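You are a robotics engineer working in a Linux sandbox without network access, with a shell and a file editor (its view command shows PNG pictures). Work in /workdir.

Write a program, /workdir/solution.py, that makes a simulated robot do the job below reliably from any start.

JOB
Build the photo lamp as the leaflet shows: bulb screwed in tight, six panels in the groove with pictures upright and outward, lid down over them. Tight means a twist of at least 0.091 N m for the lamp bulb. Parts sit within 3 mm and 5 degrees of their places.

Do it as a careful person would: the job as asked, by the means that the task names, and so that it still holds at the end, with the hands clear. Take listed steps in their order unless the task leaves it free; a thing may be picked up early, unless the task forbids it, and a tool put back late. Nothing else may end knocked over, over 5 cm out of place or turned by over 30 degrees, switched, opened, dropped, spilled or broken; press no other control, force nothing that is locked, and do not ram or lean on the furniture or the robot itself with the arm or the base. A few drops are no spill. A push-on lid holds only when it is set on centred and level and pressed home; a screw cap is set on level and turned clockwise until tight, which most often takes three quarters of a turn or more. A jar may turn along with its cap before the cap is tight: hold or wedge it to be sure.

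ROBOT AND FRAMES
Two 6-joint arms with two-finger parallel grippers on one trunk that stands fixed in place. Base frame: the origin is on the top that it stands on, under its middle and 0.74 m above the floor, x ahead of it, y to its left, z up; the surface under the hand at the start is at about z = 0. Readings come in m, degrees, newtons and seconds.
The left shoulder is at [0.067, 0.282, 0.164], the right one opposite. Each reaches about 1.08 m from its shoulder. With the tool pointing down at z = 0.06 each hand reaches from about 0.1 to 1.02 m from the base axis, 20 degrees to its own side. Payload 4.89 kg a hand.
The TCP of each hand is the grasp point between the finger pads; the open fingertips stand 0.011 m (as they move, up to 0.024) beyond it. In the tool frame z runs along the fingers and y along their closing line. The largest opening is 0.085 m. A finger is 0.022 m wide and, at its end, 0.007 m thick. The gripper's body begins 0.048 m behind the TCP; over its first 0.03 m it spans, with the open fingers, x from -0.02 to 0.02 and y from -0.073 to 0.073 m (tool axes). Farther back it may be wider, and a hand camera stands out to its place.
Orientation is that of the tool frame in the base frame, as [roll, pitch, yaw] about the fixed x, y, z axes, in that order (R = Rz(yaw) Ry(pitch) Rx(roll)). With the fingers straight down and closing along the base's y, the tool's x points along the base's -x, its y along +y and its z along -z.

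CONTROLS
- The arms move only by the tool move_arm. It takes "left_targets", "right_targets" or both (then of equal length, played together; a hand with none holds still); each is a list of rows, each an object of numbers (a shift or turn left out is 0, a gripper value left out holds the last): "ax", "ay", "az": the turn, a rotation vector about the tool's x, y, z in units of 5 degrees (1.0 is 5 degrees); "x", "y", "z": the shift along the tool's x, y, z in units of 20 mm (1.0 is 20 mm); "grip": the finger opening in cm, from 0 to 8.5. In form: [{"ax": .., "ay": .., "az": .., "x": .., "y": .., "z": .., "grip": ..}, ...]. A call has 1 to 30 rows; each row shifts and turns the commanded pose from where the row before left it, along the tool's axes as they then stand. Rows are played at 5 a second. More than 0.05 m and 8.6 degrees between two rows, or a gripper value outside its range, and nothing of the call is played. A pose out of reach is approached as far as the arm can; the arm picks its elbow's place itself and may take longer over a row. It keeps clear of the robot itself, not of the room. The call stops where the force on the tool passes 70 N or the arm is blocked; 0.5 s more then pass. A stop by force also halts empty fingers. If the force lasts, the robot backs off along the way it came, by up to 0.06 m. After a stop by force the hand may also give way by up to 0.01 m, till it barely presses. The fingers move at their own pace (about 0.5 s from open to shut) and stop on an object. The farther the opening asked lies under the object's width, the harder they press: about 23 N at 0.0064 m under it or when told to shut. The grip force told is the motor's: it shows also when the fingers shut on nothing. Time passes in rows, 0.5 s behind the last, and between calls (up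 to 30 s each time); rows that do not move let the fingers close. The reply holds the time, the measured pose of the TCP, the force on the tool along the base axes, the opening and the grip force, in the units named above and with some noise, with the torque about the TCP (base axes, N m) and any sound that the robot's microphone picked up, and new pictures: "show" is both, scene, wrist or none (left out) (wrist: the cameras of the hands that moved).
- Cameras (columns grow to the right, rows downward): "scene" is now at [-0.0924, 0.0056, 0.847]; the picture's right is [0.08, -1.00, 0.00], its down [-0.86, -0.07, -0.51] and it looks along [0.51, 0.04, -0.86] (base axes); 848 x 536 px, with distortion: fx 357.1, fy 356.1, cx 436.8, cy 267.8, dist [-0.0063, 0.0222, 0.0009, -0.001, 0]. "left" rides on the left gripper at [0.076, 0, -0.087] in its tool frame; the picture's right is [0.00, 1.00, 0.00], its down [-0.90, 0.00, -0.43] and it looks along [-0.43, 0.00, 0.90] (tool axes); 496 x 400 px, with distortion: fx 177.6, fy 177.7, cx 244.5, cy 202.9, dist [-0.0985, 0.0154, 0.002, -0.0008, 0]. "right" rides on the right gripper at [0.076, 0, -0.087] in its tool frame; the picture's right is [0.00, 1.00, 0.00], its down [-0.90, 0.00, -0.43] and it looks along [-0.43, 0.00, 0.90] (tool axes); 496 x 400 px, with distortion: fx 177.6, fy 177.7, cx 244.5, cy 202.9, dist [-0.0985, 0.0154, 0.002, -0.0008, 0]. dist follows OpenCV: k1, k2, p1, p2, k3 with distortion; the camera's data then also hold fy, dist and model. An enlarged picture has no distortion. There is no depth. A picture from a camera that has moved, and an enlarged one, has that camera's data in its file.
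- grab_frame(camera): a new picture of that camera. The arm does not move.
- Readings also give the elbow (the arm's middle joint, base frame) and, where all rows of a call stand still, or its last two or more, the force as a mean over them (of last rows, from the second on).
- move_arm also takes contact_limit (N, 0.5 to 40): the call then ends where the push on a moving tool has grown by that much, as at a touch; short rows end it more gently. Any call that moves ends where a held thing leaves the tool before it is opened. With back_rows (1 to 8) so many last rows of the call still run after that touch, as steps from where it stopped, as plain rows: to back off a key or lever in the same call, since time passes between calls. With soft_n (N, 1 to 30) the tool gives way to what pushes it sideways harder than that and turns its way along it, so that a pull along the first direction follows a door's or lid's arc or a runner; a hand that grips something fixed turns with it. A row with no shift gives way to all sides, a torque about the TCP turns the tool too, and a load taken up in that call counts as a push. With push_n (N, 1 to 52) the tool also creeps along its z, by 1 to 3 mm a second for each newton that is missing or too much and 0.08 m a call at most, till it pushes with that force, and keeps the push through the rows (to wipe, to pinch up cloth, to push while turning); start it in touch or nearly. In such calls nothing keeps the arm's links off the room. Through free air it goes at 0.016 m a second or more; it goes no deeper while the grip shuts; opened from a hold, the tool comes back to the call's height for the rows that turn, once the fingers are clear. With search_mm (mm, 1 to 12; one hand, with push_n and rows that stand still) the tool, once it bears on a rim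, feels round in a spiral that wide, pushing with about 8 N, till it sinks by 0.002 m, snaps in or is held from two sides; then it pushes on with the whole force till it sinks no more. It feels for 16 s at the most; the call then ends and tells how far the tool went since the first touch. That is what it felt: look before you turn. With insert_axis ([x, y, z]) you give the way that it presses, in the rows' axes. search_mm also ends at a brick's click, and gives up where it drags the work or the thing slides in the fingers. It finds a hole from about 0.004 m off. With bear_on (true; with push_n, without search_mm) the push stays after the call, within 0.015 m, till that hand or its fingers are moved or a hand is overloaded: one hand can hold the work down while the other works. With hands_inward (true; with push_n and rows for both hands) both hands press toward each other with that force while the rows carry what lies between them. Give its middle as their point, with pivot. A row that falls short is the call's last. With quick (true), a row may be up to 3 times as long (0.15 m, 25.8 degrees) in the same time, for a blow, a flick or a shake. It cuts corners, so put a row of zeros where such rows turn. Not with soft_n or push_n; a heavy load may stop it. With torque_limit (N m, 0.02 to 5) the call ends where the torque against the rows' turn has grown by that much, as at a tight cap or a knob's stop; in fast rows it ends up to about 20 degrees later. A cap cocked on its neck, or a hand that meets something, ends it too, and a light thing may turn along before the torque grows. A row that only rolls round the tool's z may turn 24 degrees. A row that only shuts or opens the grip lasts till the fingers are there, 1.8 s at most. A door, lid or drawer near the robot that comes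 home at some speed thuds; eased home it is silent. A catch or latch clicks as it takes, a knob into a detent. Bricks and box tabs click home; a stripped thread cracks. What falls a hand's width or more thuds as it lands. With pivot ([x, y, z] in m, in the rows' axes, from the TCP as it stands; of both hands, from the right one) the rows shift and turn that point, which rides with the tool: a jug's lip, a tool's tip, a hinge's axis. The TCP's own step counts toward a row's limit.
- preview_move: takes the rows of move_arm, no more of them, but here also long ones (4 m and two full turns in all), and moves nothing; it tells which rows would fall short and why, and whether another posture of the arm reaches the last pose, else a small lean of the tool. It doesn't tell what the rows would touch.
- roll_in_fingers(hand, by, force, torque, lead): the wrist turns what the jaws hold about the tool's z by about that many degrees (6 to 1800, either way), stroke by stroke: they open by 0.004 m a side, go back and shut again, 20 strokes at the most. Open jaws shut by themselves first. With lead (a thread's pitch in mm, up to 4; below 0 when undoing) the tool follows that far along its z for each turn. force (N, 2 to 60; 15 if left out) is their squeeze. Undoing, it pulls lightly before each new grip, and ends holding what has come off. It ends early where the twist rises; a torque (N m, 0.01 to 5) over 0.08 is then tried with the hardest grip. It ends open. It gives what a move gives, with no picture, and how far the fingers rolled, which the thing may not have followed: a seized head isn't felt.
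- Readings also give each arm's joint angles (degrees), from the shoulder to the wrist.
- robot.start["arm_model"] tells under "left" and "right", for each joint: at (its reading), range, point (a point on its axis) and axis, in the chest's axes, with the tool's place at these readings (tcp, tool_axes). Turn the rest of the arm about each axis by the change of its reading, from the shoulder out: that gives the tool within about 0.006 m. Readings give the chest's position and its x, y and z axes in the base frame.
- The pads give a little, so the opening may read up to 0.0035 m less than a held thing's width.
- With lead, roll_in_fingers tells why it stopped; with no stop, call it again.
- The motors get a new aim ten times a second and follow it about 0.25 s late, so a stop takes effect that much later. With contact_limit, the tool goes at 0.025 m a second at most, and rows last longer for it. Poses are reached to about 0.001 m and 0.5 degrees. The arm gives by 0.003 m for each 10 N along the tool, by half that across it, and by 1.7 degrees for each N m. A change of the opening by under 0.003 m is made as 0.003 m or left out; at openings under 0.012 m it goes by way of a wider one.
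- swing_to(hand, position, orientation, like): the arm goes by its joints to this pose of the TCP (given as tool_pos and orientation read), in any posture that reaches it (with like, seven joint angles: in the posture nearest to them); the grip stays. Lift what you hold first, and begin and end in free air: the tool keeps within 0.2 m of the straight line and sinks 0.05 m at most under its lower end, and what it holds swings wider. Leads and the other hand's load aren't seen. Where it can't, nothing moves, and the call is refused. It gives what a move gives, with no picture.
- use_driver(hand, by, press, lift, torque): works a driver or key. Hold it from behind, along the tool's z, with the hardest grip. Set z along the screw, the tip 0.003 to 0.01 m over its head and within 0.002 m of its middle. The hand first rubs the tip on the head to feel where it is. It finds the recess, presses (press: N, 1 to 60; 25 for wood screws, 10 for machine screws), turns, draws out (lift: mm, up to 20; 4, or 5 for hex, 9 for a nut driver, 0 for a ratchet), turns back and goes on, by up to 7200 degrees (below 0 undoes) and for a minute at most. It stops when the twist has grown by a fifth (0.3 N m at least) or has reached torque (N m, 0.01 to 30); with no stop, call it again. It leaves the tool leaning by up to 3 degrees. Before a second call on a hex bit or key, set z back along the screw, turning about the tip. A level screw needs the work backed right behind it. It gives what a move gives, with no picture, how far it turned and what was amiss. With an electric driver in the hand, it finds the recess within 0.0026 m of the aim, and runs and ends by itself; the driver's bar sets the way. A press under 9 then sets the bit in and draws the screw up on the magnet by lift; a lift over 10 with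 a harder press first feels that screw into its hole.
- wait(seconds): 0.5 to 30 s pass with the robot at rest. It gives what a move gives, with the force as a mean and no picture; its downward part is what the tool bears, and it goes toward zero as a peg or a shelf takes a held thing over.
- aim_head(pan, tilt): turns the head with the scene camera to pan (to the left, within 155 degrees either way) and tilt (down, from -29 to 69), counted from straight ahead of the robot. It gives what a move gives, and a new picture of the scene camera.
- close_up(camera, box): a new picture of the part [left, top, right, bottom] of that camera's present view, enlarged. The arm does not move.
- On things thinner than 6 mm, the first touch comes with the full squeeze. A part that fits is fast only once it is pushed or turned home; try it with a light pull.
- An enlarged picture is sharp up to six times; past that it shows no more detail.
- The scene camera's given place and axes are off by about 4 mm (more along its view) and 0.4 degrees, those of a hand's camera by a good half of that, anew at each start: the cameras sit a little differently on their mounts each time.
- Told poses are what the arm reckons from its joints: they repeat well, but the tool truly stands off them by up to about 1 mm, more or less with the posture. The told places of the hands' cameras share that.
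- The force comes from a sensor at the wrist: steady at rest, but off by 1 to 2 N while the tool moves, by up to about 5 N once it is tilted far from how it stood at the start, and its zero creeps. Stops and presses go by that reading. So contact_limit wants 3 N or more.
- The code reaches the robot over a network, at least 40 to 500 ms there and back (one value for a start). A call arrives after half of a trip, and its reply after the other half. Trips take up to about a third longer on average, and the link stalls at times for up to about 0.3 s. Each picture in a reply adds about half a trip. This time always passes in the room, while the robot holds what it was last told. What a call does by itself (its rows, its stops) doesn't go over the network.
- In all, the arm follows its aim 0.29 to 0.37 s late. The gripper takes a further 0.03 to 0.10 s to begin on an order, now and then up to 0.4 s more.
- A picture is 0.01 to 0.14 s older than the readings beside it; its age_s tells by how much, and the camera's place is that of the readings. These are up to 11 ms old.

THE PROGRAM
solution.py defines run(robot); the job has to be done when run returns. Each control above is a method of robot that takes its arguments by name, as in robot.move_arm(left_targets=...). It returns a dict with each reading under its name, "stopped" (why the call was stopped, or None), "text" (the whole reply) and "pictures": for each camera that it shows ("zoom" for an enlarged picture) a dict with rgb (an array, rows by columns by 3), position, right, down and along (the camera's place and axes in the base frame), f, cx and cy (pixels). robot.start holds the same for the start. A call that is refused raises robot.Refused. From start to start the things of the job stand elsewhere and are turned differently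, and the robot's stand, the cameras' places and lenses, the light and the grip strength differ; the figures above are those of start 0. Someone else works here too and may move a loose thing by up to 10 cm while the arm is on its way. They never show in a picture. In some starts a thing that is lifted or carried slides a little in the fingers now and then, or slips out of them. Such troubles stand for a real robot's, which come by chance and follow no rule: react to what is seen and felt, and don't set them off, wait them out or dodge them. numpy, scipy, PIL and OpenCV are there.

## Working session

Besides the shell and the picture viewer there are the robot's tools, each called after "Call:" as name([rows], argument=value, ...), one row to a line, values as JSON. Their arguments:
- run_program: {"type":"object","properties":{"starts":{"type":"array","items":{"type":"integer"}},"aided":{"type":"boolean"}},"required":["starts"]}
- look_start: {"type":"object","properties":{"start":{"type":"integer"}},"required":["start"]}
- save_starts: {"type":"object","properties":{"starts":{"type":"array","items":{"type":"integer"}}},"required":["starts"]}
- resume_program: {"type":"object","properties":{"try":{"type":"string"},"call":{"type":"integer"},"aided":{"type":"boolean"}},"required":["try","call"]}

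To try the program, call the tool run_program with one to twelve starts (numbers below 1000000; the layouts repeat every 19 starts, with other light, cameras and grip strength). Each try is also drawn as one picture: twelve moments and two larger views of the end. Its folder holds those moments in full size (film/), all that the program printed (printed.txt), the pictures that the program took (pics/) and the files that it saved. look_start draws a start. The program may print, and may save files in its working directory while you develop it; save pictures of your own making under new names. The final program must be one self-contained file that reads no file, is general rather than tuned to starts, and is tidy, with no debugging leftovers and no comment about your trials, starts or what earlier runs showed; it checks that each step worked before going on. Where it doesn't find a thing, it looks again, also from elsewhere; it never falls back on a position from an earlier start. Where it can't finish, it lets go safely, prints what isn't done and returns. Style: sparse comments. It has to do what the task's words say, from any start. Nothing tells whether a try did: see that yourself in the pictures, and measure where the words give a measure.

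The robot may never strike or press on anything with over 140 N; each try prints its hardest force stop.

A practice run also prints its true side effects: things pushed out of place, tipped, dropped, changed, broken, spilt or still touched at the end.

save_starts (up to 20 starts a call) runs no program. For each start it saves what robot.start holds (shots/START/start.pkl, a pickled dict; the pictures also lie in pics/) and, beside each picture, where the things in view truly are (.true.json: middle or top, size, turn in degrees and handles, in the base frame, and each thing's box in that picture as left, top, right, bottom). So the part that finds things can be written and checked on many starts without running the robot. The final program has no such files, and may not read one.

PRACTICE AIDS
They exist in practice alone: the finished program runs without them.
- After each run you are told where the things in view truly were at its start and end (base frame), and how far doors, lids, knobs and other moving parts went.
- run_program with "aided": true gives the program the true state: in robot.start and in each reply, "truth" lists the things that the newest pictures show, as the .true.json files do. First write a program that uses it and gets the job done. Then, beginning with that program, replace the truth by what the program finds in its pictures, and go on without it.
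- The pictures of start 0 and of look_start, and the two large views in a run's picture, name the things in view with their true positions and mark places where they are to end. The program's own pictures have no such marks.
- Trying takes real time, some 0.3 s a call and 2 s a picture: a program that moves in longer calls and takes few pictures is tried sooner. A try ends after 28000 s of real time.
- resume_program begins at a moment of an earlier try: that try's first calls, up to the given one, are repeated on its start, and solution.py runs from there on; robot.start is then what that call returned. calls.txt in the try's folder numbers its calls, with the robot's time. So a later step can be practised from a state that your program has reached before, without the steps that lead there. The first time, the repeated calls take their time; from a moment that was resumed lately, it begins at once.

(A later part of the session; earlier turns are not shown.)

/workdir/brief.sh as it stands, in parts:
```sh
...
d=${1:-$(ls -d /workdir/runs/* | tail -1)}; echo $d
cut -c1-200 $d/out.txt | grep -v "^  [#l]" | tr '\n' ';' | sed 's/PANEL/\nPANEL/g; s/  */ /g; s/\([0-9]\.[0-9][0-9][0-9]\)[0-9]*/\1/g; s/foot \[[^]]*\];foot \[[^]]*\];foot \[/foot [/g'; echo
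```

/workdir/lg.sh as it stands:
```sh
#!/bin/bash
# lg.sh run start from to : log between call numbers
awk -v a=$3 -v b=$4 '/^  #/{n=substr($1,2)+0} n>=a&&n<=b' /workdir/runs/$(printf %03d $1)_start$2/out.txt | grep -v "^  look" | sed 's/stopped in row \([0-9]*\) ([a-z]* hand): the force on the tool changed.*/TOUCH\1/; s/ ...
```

Call:
run_program(starts=[0,1,2,5])

```text
start 0: the program ran to its end; ended at 597 s after 344 calls; force stops 1, the hardest at 70 N; side effects: none; picture: runs/023_start0/film.png
truly, at the start (base frame, m): photo lamp base middle [0.227, 0.008, 0.02], turned -19.0 degrees; photo panel middle [0.142, 0.278, 0.054], turned -92.0 degrees; photo panel middle [0.194, 0.276, 0.054], turned -92.0 degrees; photo panel middle [0.252, 0.274, 0.054], turned -92.0 degrees; photo panel middle [0.138, 0.178, 0.054], turned -92.0 degrees; photo panel middle [0.19, 0.176, 0.054], turned -92.0 degrees; photo panel middle [0.248, 0.174, 0.054], turned -92.0 degrees; photo lamp lid middle [0.153, -0.249, 0.026], turned -4.0 degrees; lamp bulb middle [0.142, -0.13, 0.043], turned -89.0 degrees; photo lamp leaflet middle [0.489, -0.004, 0.133], turned -83.0 degrees; panel board middle [0.193, 0.226, 0.012], turned -92.0 degrees; lid board middle [0.188, -0.224, 0.012], turned -89.0 degrees
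truly, at the end (base frame, m): photo lamp base middle [0.227, 0.008, 0.02], turned -20.0 degrees; photo panel middle [0.172, -0.001, 0.057], turned -80.0 degrees; photo panel middle [0.264, -0.034, 0.057], turned 40.0 degrees; photo panel middle [0.28, 0.241, 0.017], turned -96.0 degrees; photo panel middle [0.247, 0.063, 0.057], turned 160.0 degrees; photo panel middle [0.282, 0.018, 0.057], turned 100.0 degrees; photo panel middle [0.192, 0.051, 0.057], turned -140.0 degrees; photo lamp lid middle [0.153, -0.249, 0.026], turned -4.0 degrees; lamp bulb middle [0.227, 0.008, 0.06], turned 131.0 degrees; folded cleaning cloth middle [0.84, 0.41, 0.13], turned 180.0 degrees; photo lamp leaflet middle [0.489, -0.004, 0.133], turned -83.0 degrees

start 1: the program ran to its end; ended at 669 s after 386 calls; force stops 0; side effects: none; picture: runs/023_start1/film.png
truly, at the start (base frame, m): photo lamp base middle [0.271, -0.186, 0.02], turned 146.0 degrees; photo panel middle [0.189, 0.077, 0.054], turned -92.0 degrees; photo panel middle [0.242, 0.075, 0.054], turned -92.0 degrees; photo panel middle [0.299, 0.073, 0.054], turned -92.0 degrees; photo panel middle [0.186, -0.023, 0.054], turned -92.0 degrees; photo panel middle [0.238, -0.025, 0.054], turned -92.0 degrees; photo panel middle [0.295, -0.027, 0.054], turned -92.0 degrees; photo lamp lid middle [0.229, -0.521, 0.026], turned -73.0 degrees; photo lamp leaflet middle [0.495, -0.088, 0.133], turned -92.0 degrees; folded cleaning cloth middle [0.89, 0.21, 0.13], turned 180.0 degrees; panel board middle [0.24, 0.025, 0.012], turned -92.0 degrees; lid board middle [0.222, -0.423, 0.012], turned -92.0 degrees
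truly, at the end (base frame, m): photo lamp base middle [0.27, -0.186, 0.02], turned 144.0 degrees; photo panel middle [0.237, -0.231, 0.057], turned -36.0 degrees; photo panel middle [0.292, -0.237, 0.057], turned 24.0 degrees; photo panel middle [0.326, -0.191, 0.057], turned 84.0 degrees; photo panel middle [0.215, -0.18, 0.057], turned -96.0 degrees; photo panel middle [0.247, -0.136, 0.057], turned -156.0 degrees; photo panel middle [0.303, -0.14, 0.057], turned 144.0 degrees; photo lamp lid middle [0.229, -0.521, 0.026], turned -73.0 degrees; lamp bulb middle [0.27, -0.186, 0.06], turned 45.0 degrees; photo lamp leaflet middle [0.495, -0.088, 0.133], turned -92.0 degrees; folded cleaning cloth middle [0.89, 0.21, 0.13], turned 180.0 degrees

start 2: the program ran to its end; ended at 667 s after 329 calls; force stops 0; side effects: none; picture: runs/023_start2/film.png
truly, at the start (base frame, m): photo lamp base middle [0.29, -0.136, 0.02], turned 83.0 degrees; photo panel middle [0.174, 0.134, 0.054], turned -88.0 degrees; photo panel middle [0.226, 0.136, 0.054], turned -88.0 degrees; photo panel middle [0.283, 0.139, 0.054], turned -88.0 degrees; photo panel middle [0.178, 0.034, 0.054], turned -88.0 degrees; photo panel middle [0.23, 0.037, 0.054], turned -88.0 degrees; photo panel middle [0.288, 0.039, 0.054], turned -88.0 degrees; photo lamp lid middle [0.232, -0.482, 0.026], turned 81.0 degrees; folded cleaning cloth middle [0.89, 0.26, 0.13], turned 180.0 degrees; photo lamp leaflet middle [0.526, -0.219, 0.133], turned -93.0 degrees
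truly, at the end (base frame, m): photo lamp base middle [0.29, -0.136, 0.02], turned 83.0 degrees; photo panel middle [0.236, -0.129, 0.057], turned -97.0 degrees; photo panel middle [0.226, 0.136, 0.054], turned -88.0 degrees; photo panel middle [0.256, -0.181, 0.057], turned -37.0 degrees; photo panel middle [0.179, 0.035, 0.054], turned -88.0 degrees; photo panel middle [0.268, -0.085, 0.057], turned -157.0 degrees; photo panel middle [0.323, -0.091, 0.057], turned 143.0 degrees; photo lamp lid middle [0.232, -0.482, 0.026], turned 81.0 degrees; lamp bulb middle [0.29, -0.136, 0.06], turned -69.0 degrees; photo lamp leaflet middle [0.526, -0.219, 0.133], turned -93.0 degrees; folded cleaning cloth middle [0.89, 0.26, 0.13], turned 180.0 degrees

start 5: the program ran to its end; ended at 702 s after 416 calls; force stops 0; side effects: none; picture: runs/023_start5/film.png
truly, at the start (base frame, m): photo lamp base middle [0.284, -0.032, 0.02], turned -21.0 degrees; photo panel middle [0.187, 0.225, 0.054], turned -90.0 degrees; photo panel middle [0.24, 0.225, 0.054], turned -90.0 degrees; photo panel middle [0.297, 0.225, 0.054], turned -90.0 degrees; photo panel middle [0.187, 0.125, 0.054], turned -90.0 degrees; photo panel middle [0.24, 0.125, 0.054], turned -90.0 degrees; photo panel middle [0.297, 0.125, 0.054], turned -90.0 degrees; photo lamp lid middle [0.283, -0.308, 0.026], turned -21.0 degrees; lamp bulb middle [0.222, -0.172, 0.022], turned -7.0 degrees; photo lamp leaflet middle [0.508, -0.052, 0.133], turned -87.0 degrees; lid board middle [0.24, -0.27, 0.012], turned -90.0 degrees; panel board middle [0.24, 0.175, 0.012], turned -90.0 degrees; folded cleaning cloth middle [0.89, 0.36, 0.13], turned 180.0 degrees
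truly, at the end (base frame, m): photo lamp base middle [0.285, -0.036, 0.02], turned -27.0 degrees; photo panel middle [0.311, 0.014, 0.057], turned 153.0 degrees; photo panel middle [0.255, 0.011, 0.057], turned -147.0 degrees; photo panel middle [0.23, -0.039, 0.057], turned -87.0 degrees; photo panel middle [0.341, -0.034, 0.057], turned 93.0 degrees; photo panel middle [0.316, -0.083, 0.057], turned 33.0 degrees; photo panel middle [0.261, -0.086, 0.057], turned -27.0 degrees; photo lamp lid middle [0.286, -0.036, 0.111], turned -28.0 degrees; lamp bulb middle [0.285, -0.036, 0.06], turned -64.0 degrees; photo lamp leaflet middle [0.508, -0.052, 0.133], turned -87.0 degrees; folded cleaning cloth middle [0.89, 0.36, 0.13], turned 180.0 degrees
```

```bash
cd /workdir; cat > sum.sh <<'E'
#!/bin/bash
# sum.sh run [starts] : troubles and key events
r=$(printf %03d $1); shift
for d in $( [ $# -gt 0 ] && for s in "$@"; do echo runs/${r}_start$s; done || ls -d runs/${r}_*); do echo "== $d"
awk '/^  #/{n=$1} /^(Trouble|CRASH|Not done|The lamp|REGRIP|BULB|LID CHECK|stands|FALLEN)/{print n,$0} /^FAIL/{sub(/FAIL run /,"");print "   in",$0}' $d/out.txt | sed 's/  */ /g; s/\([0-9]\.[0-9][0-9][0-9]\)[0-9]*/\1/g' | cut -c1-170 | uniq -f1 -c | sed 's/^ *1 //; s/^ *//' | head -${N:-22}; done
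E
chmod +x sum.sh; ./sum.sh 23
```

```text
== runs/023_start0
#33 BULB right dome 0.0
#96 Trouble with panel 1 of 6: stopped in row 16 (right hand): the force on the tool passed its limit at 70 N (the readings are from after the stop); the commanded pose i
in fit_a_panel pick_panel hover_over_board go park travel play
#135 REGRIP
#142 stands [ 0.887 0.380 12.074]
#156 REGRIP
#161 stands [0.576 0.308 0.313]
#173 REGRIP
#178 stands [ 1.887 -0.243 29.544]
#207 Trouble with panel 3 of 6: the panel slipped out of the fingers
in fit_a_panel seat_panel go travel play follow follow check_hold
#273 REGRIP
#278 stands [1.161 0.208 1.012]
#292 REGRIP
#297 stands [ 0.243 0.465 -0.135]
#316 Trouble with panel 6 of 6: no panel can be brought to the groove
in fit_a_panel plan_panel
#322 Trouble with panel 6 of 6: no panel can be brought to the groove
in fit_a_panel plan_panel
#327 Trouble with panel 6 of 6: no panel can be brought to the groove
in fit_a_panel plan_panel
#327 Trouble with panel 6 of 6: no panel can be brought to the groove
== runs/023_start1
#33 BULB right dome 24.999
#300 Trouble with the lid: the right arm has no clear way to [ 0.234 -0.52 0.167]
in fit_the_lid pick_lid go travel
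#316 Trouble with the lid: the right arm has no clear way to [ 0.232 -0.52 0.167]
in fit_the_lid pick_lid go travel
#332 Trouble with the lid: the right arm has no clear way to [ 0.234 -0.52 0.167]
in fit_the_lid pick_lid go travel
#347 Trouble with the lid: the right arm has no clear way to [ 0.234 -0.52 0.167]
in fit_the_lid pick_lid go travel
#362 Trouble with the lid: the right arm has no clear way to [ 0.234 -0.52 0.167]
in fit_the_lid pick_lid go travel
#377 Trouble with the lid: the right arm has no clear way to [ 0.234 -0.52 0.167]
in fit_the_lid pick_lid go travel
#385 Not done: the lid, and all that follows it in the leaflet.
== runs/023_start2
#33 BULB right ends 29.999
#160 Trouble with panel 2 of 6: the panel slipped out of the fingers
in fit_a_panel pick_panel take_panel play follow follow check_hold
#173 Trouble with panel 2 of 6: the panel slipped out of the fingers
in fit_a_panel pick_panel take_panel play follow follow check_hold
#217 REGRIP
#222 stands [ 0.383 -0.309 7.050]
#229 REGRIP
#236 stands [-0.063 0.885 7.128]
#301 Trouble with panel 5 of 6: no panel can be brought to the groove
in fit_a_panel plan_panel
#307 Trouble with panel 5 of 6: no panel can be brought to the groove
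in fit_a_panel plan_panel
#312 Trouble with panel 5 of 6: no panel can be brought to the groove
in fit_a_panel plan_panel
#312 Trouble with panel 5 of 6: no panel can be brought to the groove
in fit_a_panel plan_panel
#312 Trouble with panel 5 of 6: no panel can be brought to the groove
in fit_a_panel plan_panel
#312 Trouble with panel 5 of 6: no panel can be brought to the groove
in fit_a_panel plan_panel
#312 Not done: panel 5 of 6, and all that follows it in the leaflet.
== runs/023_start5
#33 BULB right neck 0.0
#45 Trouble with the bulb: something is in the way of the fingers at the bulb
in fit_the_bulb pick_bulb
#51 BULB right ends 0.0
#413 LID CHECK [0.084 0.409 1.264] [ 0.087 0.268 -0.250] 0.942
#416 The lamp is built.
```

```bash
cd /workdir; ./lg.sh 23 0 88 100 230; echo; ./lg.sh 23 0 122 208 150 | grep -v "^base\|^board\|^sideways" | sed 's/ err \[[^]]*\] \[[^]]*\]//' | cut -c1-110 | head -90
```

```text
 #88 go r [0.227,0.0085,0.0777] err [0. 0. 3.] [0.1 0. 0.5] F [-1.3,-2.4,8.3] T 0.14 w 0.026 22.6 
 #89 go r [0.227,0.0085,0.0777] err [0. 0. 3.] [-0. -0. 0.4] F [-1.0,-2.5,8.2] T 0.15 w 0.026 23.3 
 #90 go r [0.227,0.0085,0.0776] err [-0. 0. 2.9] [0. -0. 0.3] F [-1.6,-2.2,8.2] T 0.1 w 0.026 23.1 
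 #91 go r [0.227,0.0085,0.0776] err [-0. 0. 2.9] [0. -0. 0.7] F [-1.2,-2.4,7.9] T 0.17 w 0.026 23.4 
 #92 go r [0.227,0.0084,0.0776] err [-0. -0.1 2.9] [0.1 0. 0.5] F [-1.3,-3.0,7.7] T 0.18 w 0.026 22.1 
 #93 go r [0.2271,0.0082,0.0776] err [0.1 -0.3 2.9] [0.1 0.1 0.7] F [-1.1,-3.5,8.2] T 0.35 w 0.026 22.8 
twists [0.0,0.0,0.0,0.11,0.12,0.14,0.15,0.1,0.17,0.18,0.35]
turned 1062.4319 True
 #94 grip r [0.2271,0.0081,0.0776] err [0.1 -0.4 2.9] [0.1 0.1 0.8] F [-0.2,-0.4,-0.6] T 0.01 w 0.0387 0.1 
 #95 go r [0.2266,0.008,0.1349] err [-0.3 -0.6 0.2] [0.2 0. 0.3] F [0.0,-0.5,-0.8] T -0.01 w 0.0387 0.0 
CHECKPOINT 95 panel 1 of 6
PANEL 1 left 2 [0. 180. 0.]
 #96 go r [0.5958,-0.2764,0.3783] err [0. 0. 0.] [0. 0. 0.] F [0.2,-0.3,-0.2] T 0.0 w 0.0387 0.0 STOP16 the force on the tool passed its limit at 70 N (the readings are from after the stop); the commanded pose is now the m 
Trouble with panel 1 of 6: STOP16 the force on the tool passed its limit at 70 N (the readings are from after the stop); the commanded pose is now the measured one
FAIL run fit_a_panel pick_panel hover_over_board go park travel play
CHECKPOINT 100 panel 1 of 6
PANEL 1 left 2 [0. 180. 0.]

 #122 go l [0.2473,0.0593,0.1028] F [1.0,0.0,0.1] T -0.01 w 0.0039 19.4 
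foot [0.2312 -0.0565 13.5738]
 #123 go l [0.2472,0.0593,0.0895] F [1.0,-0.3,1.4] T -0.01 w 0.0039 19.4 TOUCH17
foot after [0.2563 -0.0983 0.273]
 #124 grip l [0.2472,0.0593,0.0895] F [1.1,0.1,1.1] T 0.0 w 0.02 0.1 
 #125 go l [0.2468,0.0594,0.1451] F [1.1,-0.2,0.4] T -0.02 w 0.02 0.0 
CHECKPOINT 125 panel 2 of 6
PANEL 0 left 1 [0. 180. 0.]
 #126 go l [0.1912,0.1756,0.1405] F [0.3,-0.8,0.3] T -0.02 w 0.0247 0.0 
 #129 go l [0.1911,0.1751,0.1323] F [-0.5,-0.3,1.0] T -0.01 w 0.0247 0.0 
 #130 go l [0.1913,0.1754,0.086] F [0.4,-0.3,1.0] T -0.01 w 0.0247 0.1 
 #131 grip l [0.1913,0.1754,0.0861] F [0.8,0.4,0.9] T -0.02 w 0.0039 19.4 
 #132 go l [0.1646,0.1769,0.2087] F [0.9,-0.2,0.8] T -0.03 w 0.0039 19.3 
held panel 0.0803
 #135 go l [0.2829,0.0171,0.2085] F [0.1,-0.1,0.3] T -0.01 w 0.0039 19.5 
held panel -3.0289
REGRIP
 #138 go l [0.1758,0.176,0.2087] F [0.7,-0.9,0.1] T -0.01 w 0.0039 18.9 
 #141 go l [0.1757,0.176,0.1144] F [1.0,0.1,0.4] T -0.01 w 0.0039 19.2 
 #142 go l [0.1762,0.176,0.0975] F [0.1,0.4,2.3] T 0.02 w 0.0039 19.2 TOUCH11
stands [0.8876 0.3808 12.0749]
 #143 grip l [0.1762,0.176,0.0975] F [0.2,0.3,0.6] T -0.01 w 0.012 0.0 
 #144 go l [0.1745,0.1758,0.0853] F [-0.2,-0.5,0.3] T -0.01 w 0.012 0.1 
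 #145 grip l [0.1745,0.1758,0.0854] F [0.1,-0.2,0.4] T 0.0 w 0.0039 19.3 
 #146 go l [0.1641,0.1758,0.2087] F [0.6,-0.1,0.7] T -0.01 w 0.0039 19.4 
held panel 0.2421
 #149 go l [0.2821,0.016,0.2088] F [-0.2,0.2,-0.2] T -0.02 w 0.0039 18.7 
held panel -0.0922
 #152 go l [0.2819,0.0172,0.2] F [-0.5,-0.4,0.2] T -0.01 w 0.0039 19.2 
 #153 go l [0.2824,0.0165,0.1105] F [0.1,-0.1,0.3] T 0.0 w 0.0039 19.2 
held panel 11.9928
 #156 go l [0.2819,0.0172,0.2085] F [-0.2,0.2,-0.3] T -0.01 w 0.0039 19.4 
REGRIP
 #157 go l [0.1741,0.1768,0.2087] F [-0.2,0.1,0.2] T -0.01 w 0.0039 19.4 
 #160 go l [0.1741,0.1763,0.1152] F [0.4,0.2,1.3] T -0.01 w 0.0039 19.0 
 #161 go l [0.176,0.1761,0.0856] F [0.2,-0.1,0.9] T -0.01 w 0.0039 18.9 TOUCH18
stands [0.5767 0.3081 0.3135]
 #162 grip l [0.176,0.1761,0.0856] F [0.2,-0.1,0.3] T -0.02 w 0.012 0.1 
 #163 go l [0.1761,0.1761,0.0856] F [0.0,0.2,0.6] T -0.01 w 0.012 0.0 
 #164 grip l [0.1759,0.176,0.0855] F [0.0,-0.3,0.6] T -0.01 w 0.0039 19.2 
 #165 go l [0.1641,0.1764,0.2083] F [1.0,0.6,0.5] T -0.02 w 0.0039 18.6 
held panel -6.9501
 #168 go l [0.2827,0.0099,0.2081] F [0.0,0.0,0.1] T -0.02 w 0.0039 19.6 
held panel -0.0898
 #171 go l [0.284,0.009,0.2001] F [0.4,0.4,1.0] T -0.02 w 0.0039 19.0 
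 #172 go l [0.2842,0.0094,0.1307] F [0.1,0.6,2.0] T -0.02 w 0.0039 19.5 TOUCH20
 #173 go l [0.283,0.0093,0.208] F [0.7,-0.2,-0.4] T -0.03 w 0.0039 19.1 
REGRIP
 #174 go l [0.1739,0.176,0.2073] F [-0.1,-0.2,-0.1] T -0.02 w 0.0039 19.8 
 #177 go l [0.1766,0.1753,0.1163] F [1.0,-0.8,1.0] T 0.0 w 0.0039 19.1 
 #178 go l [0.1771,0.1754,0.1146] F [0.8,-0.5,0.9] T -0.02 w 0.0039 19.3 TOUCH4
stands [1.8878 -0.2431 29.5448]
 #179 grip l [0.177,0.1754,0.1146] F [0.3,-0.1,0.6] T -0.02 w 0.012 0.0 
 #180 go l [0.1753,0.176,0.0846] F [0.3,-0.2,0.5] T -0.01 w 0.012 0.0 
 #181 grip l [0.1753,0.176,0.0847] F [0.6,-0.2,1.1] T -0.02 w 0.0039 19.2 
 #182 go l [0.164,0.1766,0.2082] F [0.3,-0.5,-0.4] T -0.01 w 0.0039 19.4 
held panel -0.3223
 #185 go l [0.2836,0.0166,0.2078] F [0.4,0.7,-0.3] T 0.0 w 0.0039 19.4 
held panel -0.1840
 #188 go l [0.2831,0.0172,0.1999] F [0.7,-0.5,0.3] T -0.01 w 0.0039 19.1 
 #189 go l [0.2829,0.0168,0.1107] F [0.4,-0.3,0.5] T -0.01 w 0.0039 19.4 
held panel 12.4677
 #192 go l [0.2826,0.0171,0.1061] F [0.6,-0.5,0.0] T -0.01 w 0.0039 19.9 
foot [-0.1752 -0.1252 18.3164]
 #193 go l [0.2825,0.017,0.1026] F [0.5,-0.6,1.0] T 0.0 w 0.0039 19.0 
foot [0.0399 0.4223 14.8127]
 #194 go l [0.2825,0.0167,0.1017] F [0.3,0.2,1.3] T -0.01 w 0.0039 18.9 
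foot [0.334 0.3656 13.9126]
 #195 go l [0.282,0.0166,0.0885] F [-0.1,-1.1,1.0] T 0.0 w 0.0039 18.9 TOUCH16
foot after [0.3377 -0.163 0.7133]
 #196 grip l [0.282,0.0166,0.0885] F [0.0,-1.0,0.5] T -0.01 w 0.02 0.0 
 #197 go l [0.2817,0.0173,0.1434] F [0.1,0.6,-0.2] T -0.03 w 0.02 0.2 
CHECKPOINT 197 panel 3 of 6
PANEL 2 left 3 [0. 180. 0.]
 #198 go l [0.2507,0.2739,0.1392] F [-0.1,0.7,-0.1] T -0.03 w 0.0247 0.0 
 #201 go l [0.2507,0.2737,0.1318] F [1.3,-0.1,0.5] T -0.02 w 0.0247 0.0 
 #202 go l [0.2506,0.2737,0.0867] F [0.8,-0.8,0.7] T -0.01 w 0.0247 0.1 
 #203 grip l [0.2505,0.2736,0.0868] F [0.3,-0.4,1.0] T -0.02 w 0.0039 19.5 
 #204 go l [0.2243,0.275,0.2077] F [1.3,-0.3,0.8] T -0.03 w 0.0039 19.3 
held panel -0.3221
 #207 go l [0.2046,0.1453,0.2093] F [0.6,0.1,0.4] T -0.03 w 0.0 18.6 STOP4 the held thing left the tool; the c
Trouble with panel 3 of 6: the panel slipped out of the fingers
FAIL run fit_a_panel seat_panel go travel play follow follow check_hold
```

```bash
cd /workdir; ./lg.sh 23 2 150 240 400 | grep -v "^base\|^board\|^sideways" | sed 's/ err \[[^]]*\] \[[^]]*\]//' | cut -c1-260 | head -75
```

```text
 #150 go l [0.2338,-0.1284,0.1031] F [-0.3,-0.8,-0.6] T 0.02 w 0.0039 35.5 
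foot [0.5547 0.5197 14.0987]
 #151 go l [0.2342,-0.1286,0.0891] F [0.6,-0.6,0.5] T 0.02 w 0.0039 36.0 TOUCH16
foot after [0.4042 0.0791 0.0993]
 #152 grip l [0.2342,-0.1286,0.0891] F [0.7,-0.7,0.1] T 0.03 w 0.02 0.1 
 #153 go l [0.2341,-0.1285,0.1443] F [0.4,-0.6,-0.7] T 0.0 w 0.02 0.2 
CHECKPOINT 153 panel 2 of 6
PANEL 1 left 2 [0. 180. 0.]
 #154 go l [0.1752,0.035,0.1398] F [0.4,-0.9,-0.8] T 0.0 w 0.0247 0.0 
 #157 go l [0.1755,0.0344,0.1328] F [-0.1,-0.3,0.0] T 0.01 w 0.0247 0.0 
 #158 go l [0.1759,0.0343,0.0864] F [0.6,-0.6,0.1] T 0.02 w 0.0247 0.0 
 #159 grip l [0.1759,0.0344,0.0866] F [0.3,-0.7,0.4] T 0.0 w 0.0039 35.4 
 #160 go l [0.1756,0.0349,0.1753] F [-0.2,-0.7,-0.8] T 0.0 w 0.0 32.8 STOP9 the held thing left the tool; the commanded pose is now the measured one 
Trouble with panel 2 of 6: the panel slipped out of the fingers
FAIL run fit_a_panel pick_panel take_panel play follow follow check_hold
 #165 grip l [0.1757,0.0348,0.1751] F [0.0,-0.5,-1.1] T 0.01 w 0.0127 0.0 
 #166 go l [0.1752,0.0356,0.2353] F [0.2,-0.8,0.0] T -0.01 w 0.0127 0.2 
CHECKPOINT 166 panel 2 of 6
PANEL 1 left 4 [0. 180. 0.]
 #167 go l [0.2258,0.1371,0.1406] F [0.9,-1.3,-0.3] T -0.01 w 0.0247 0.1 
 #170 go l [0.2268,0.137,0.1325] F [0.4,-0.8,-0.4] T 0.02 w 0.0247 0.0 
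 #171 go l [0.2266,0.1368,0.0852] F [0.2,-1.3,0.0] T 0.02 w 0.0247 0.0 
 #172 grip l [0.2267,0.1367,0.0854] F [0.3,-0.7,0.1] T 0.0 w 0.0039 35.9 
 #173 go l [0.2271,0.1367,0.2041] F [0.3,-0.6,-0.1] T 0.01 w 0.0 31.6 STOP10 the held thing left the tool; the commanded pose is now the measured one 
Trouble with panel 2 of 6: the panel slipped out of the fingers
FAIL run fit_a_panel pick_panel take_panel play follow follow check_hold
 #178 grip l [0.2272,0.1367,0.2041] F [0.5,-0.4,-0.7] T 0.0 w 0.0127 0.0 
CHECKPOINT 178 panel 2 of 6
PANEL 1 left 1 [0. 180. 0.]
 #179 go l [0.2311,0.0372,0.1403] F [0.2,-0.8,-0.2] T 0.01 w 0.0247 0.0 
 #182 go l [0.231,0.0363,0.1328] F [1.0,-0.4,0.2] T 0.03 w 0.0247 0.0 
 #183 go l [0.2309,0.0361,0.0863] F [0.2,-0.8,0.0] T 0.02 w 0.0247 0.0 
 #184 grip l [0.231,0.036,0.0865] F [0.2,-0.3,-0.3] T 0.02 w 0.0039 35.7 
 #185 go l [0.2036,0.0352,0.2091] F [0.8,-0.4,-0.9] T 0.0 w 0.0039 36.4 
held panel -1.2940
 #188 go l [0.2691,-0.0838,0.2101] F [0.5,-0.7,-1.1] T 0.0 w 0.0039 35.8 
held panel -0.0919
 #191 go l [0.2682,-0.0837,0.2018] F [0.6,-0.4,-0.5] T 0.02 w 0.0039 35.8 
 #192 go l [0.2688,-0.0835,0.1123] F [-0.1,-0.5,-0.3] T 0.02 w 0.0039 36.1 
held panel -0.0973
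 #195 go l [0.2691,-0.083,0.1076] F [0.1,-0.8,-0.7] T 0.02 w 0.0039 36.0 
foot [0.8267 0.353 18.3371]
 #196 go l [0.269,-0.0834,0.1065] F [0.7,-0.9,0.0] T 0.01 w 0.0039 35.8 TOUCH2
 #197 go l [0.2691,-0.0835,0.1066] F [0.5,-0.7,0.5] T 0.01 w 0.0039 36.4 TOUCH4
foot after [-0.184 -0.2438 17.3468]
 #198 go l [0.2693,-0.0832,0.1106] F [0.7,-1.5,-0.7] T 0.0 w 0.0039 35.9 
held panel -0.0974
 #201 go l [0.2692,-0.0833,0.107] F [0.9,-0.8,-0.9] T 0.01 w 0.0039 35.9 
foot [0.0165 -0.0037 17.5216]
 #202 go l [0.269,-0.0836,0.1062] F [-0.3,-0.7,2.0] T 0.02 w 0.0039 36.2 
 #203 go l [0.2686,-0.0838,0.106] F [0.1,-0.6,0.6] T 0.0 w 0.0039 36.0 TOUCH4
foot after [-0.7307 -0.2288 16.5211]
 #204 go l [0.269,-0.0827,0.1108] F [1.1,-0.9,-1.2] T 0.0 w 0.0039 35.8 
held panel 0.0
 #207 go l [0.2688,-0.0837,0.1073] F [0.8,-0.7,-0.6] T 0.02 w 0.0039 36.0 
foot [0.1684 -0.5657 18.0163]
 #208 go l [0.2688,-0.083,0.1068] F [1.0,-1.8,0.1] T -0.01 w 0.0039 36.0 TOUCH2
 #209 go l [0.2685,-0.0834,0.1062] F [0.7,-1.1,-0.2] T -0.01 w 0.0039 36.1 TOUCH3
foot after [-0.4034 0.1093 16.9203]
 #210 go l [0.2687,-0.0831,0.111] F [0.6,-0.8,-0.8] T 0.0 w 0.0039 35.7 
held panel -0.0973
 #213 go l [0.2687,-0.0836,0.1075] F [0.8,-0.5,-0.5] T 0.01 w 0.0039 36.3 
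foot [-0.5781 -0.0527 18.0136]
 #214 go l [0.2692,-0.0839,0.1065] F [0.3,-0.9,0.6] T 0.03 w 0.0039 36.2 TOUCH2
 #215 go l [0.269,-0.0835,0.1063] F [0.0,-1.2,0.3] T 0.0 w 0.0039 35.9 TOUCH4
foot after [-0.3973 -0.0838 16.8163]
 #216 go l [0.2691,-0.0834,0.1115] F [0.7,-1.3,-0.5] T 0.0 w 0.0039 35.7 
 #217 go l [0.2685,-0.083,0.2093] F [0.3,-0.6,-0.9] T 0.0 w 0.0039 35.4 
REGRIP
 #218 go l [0.2151,0.0368,0.2081] F [0.8,-0.8,-0.3] T 0.01 w 0.0039 35.8 
 #221 go l [0.215,0.036,0.1165] F [0.5,-0.7,-0.2] T 0.02 w 0.0039 36.1 
 #222 go l [0.215,0.0358,0.0927] F [0.9,-0.9,0.6] T 0.0 w 0.0039 35.5 TOUCH15
stands [0.3838 -0.3091 7.0507]
 #223 grip l [0.2149,0.0358,0.0927] F [0.8,-0.9,0.2] T 0.01 w 0.012 0.0 
 #224 go l [0.2147,0.0366,0.0856] F [0.2,-1.4,0.4] T 0.02 w 0.012 0.0 
```

```bash
cd /workdir; ls; wc -l src/*
```

```text
R.npy
__pycache__
all.png
brief.sh
build.sh
common.py
dev.py
exp.py
full.py
geo1.py
lg.sh
m1.png
m2.png
m3.png
mont.py
pics
plan.py
runs
shots
solution.py
src
src_v1
start0
sum.sh
t1.py
t2.py
t3.py
t4.py
t5.py
t6.py
t7.py
t8.py
truth.txt
x0.npy
  321 src/10_core.py
  248 src/20_arm.py
  347 src/30_see.py
  214 src/40_bench.py
  242 src/50_bulb.py
  194 src/60_panels.py
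  112 src/70_lid.py
   66 src/80_run.py
   42 src/90_dev.py
 1786 total
```

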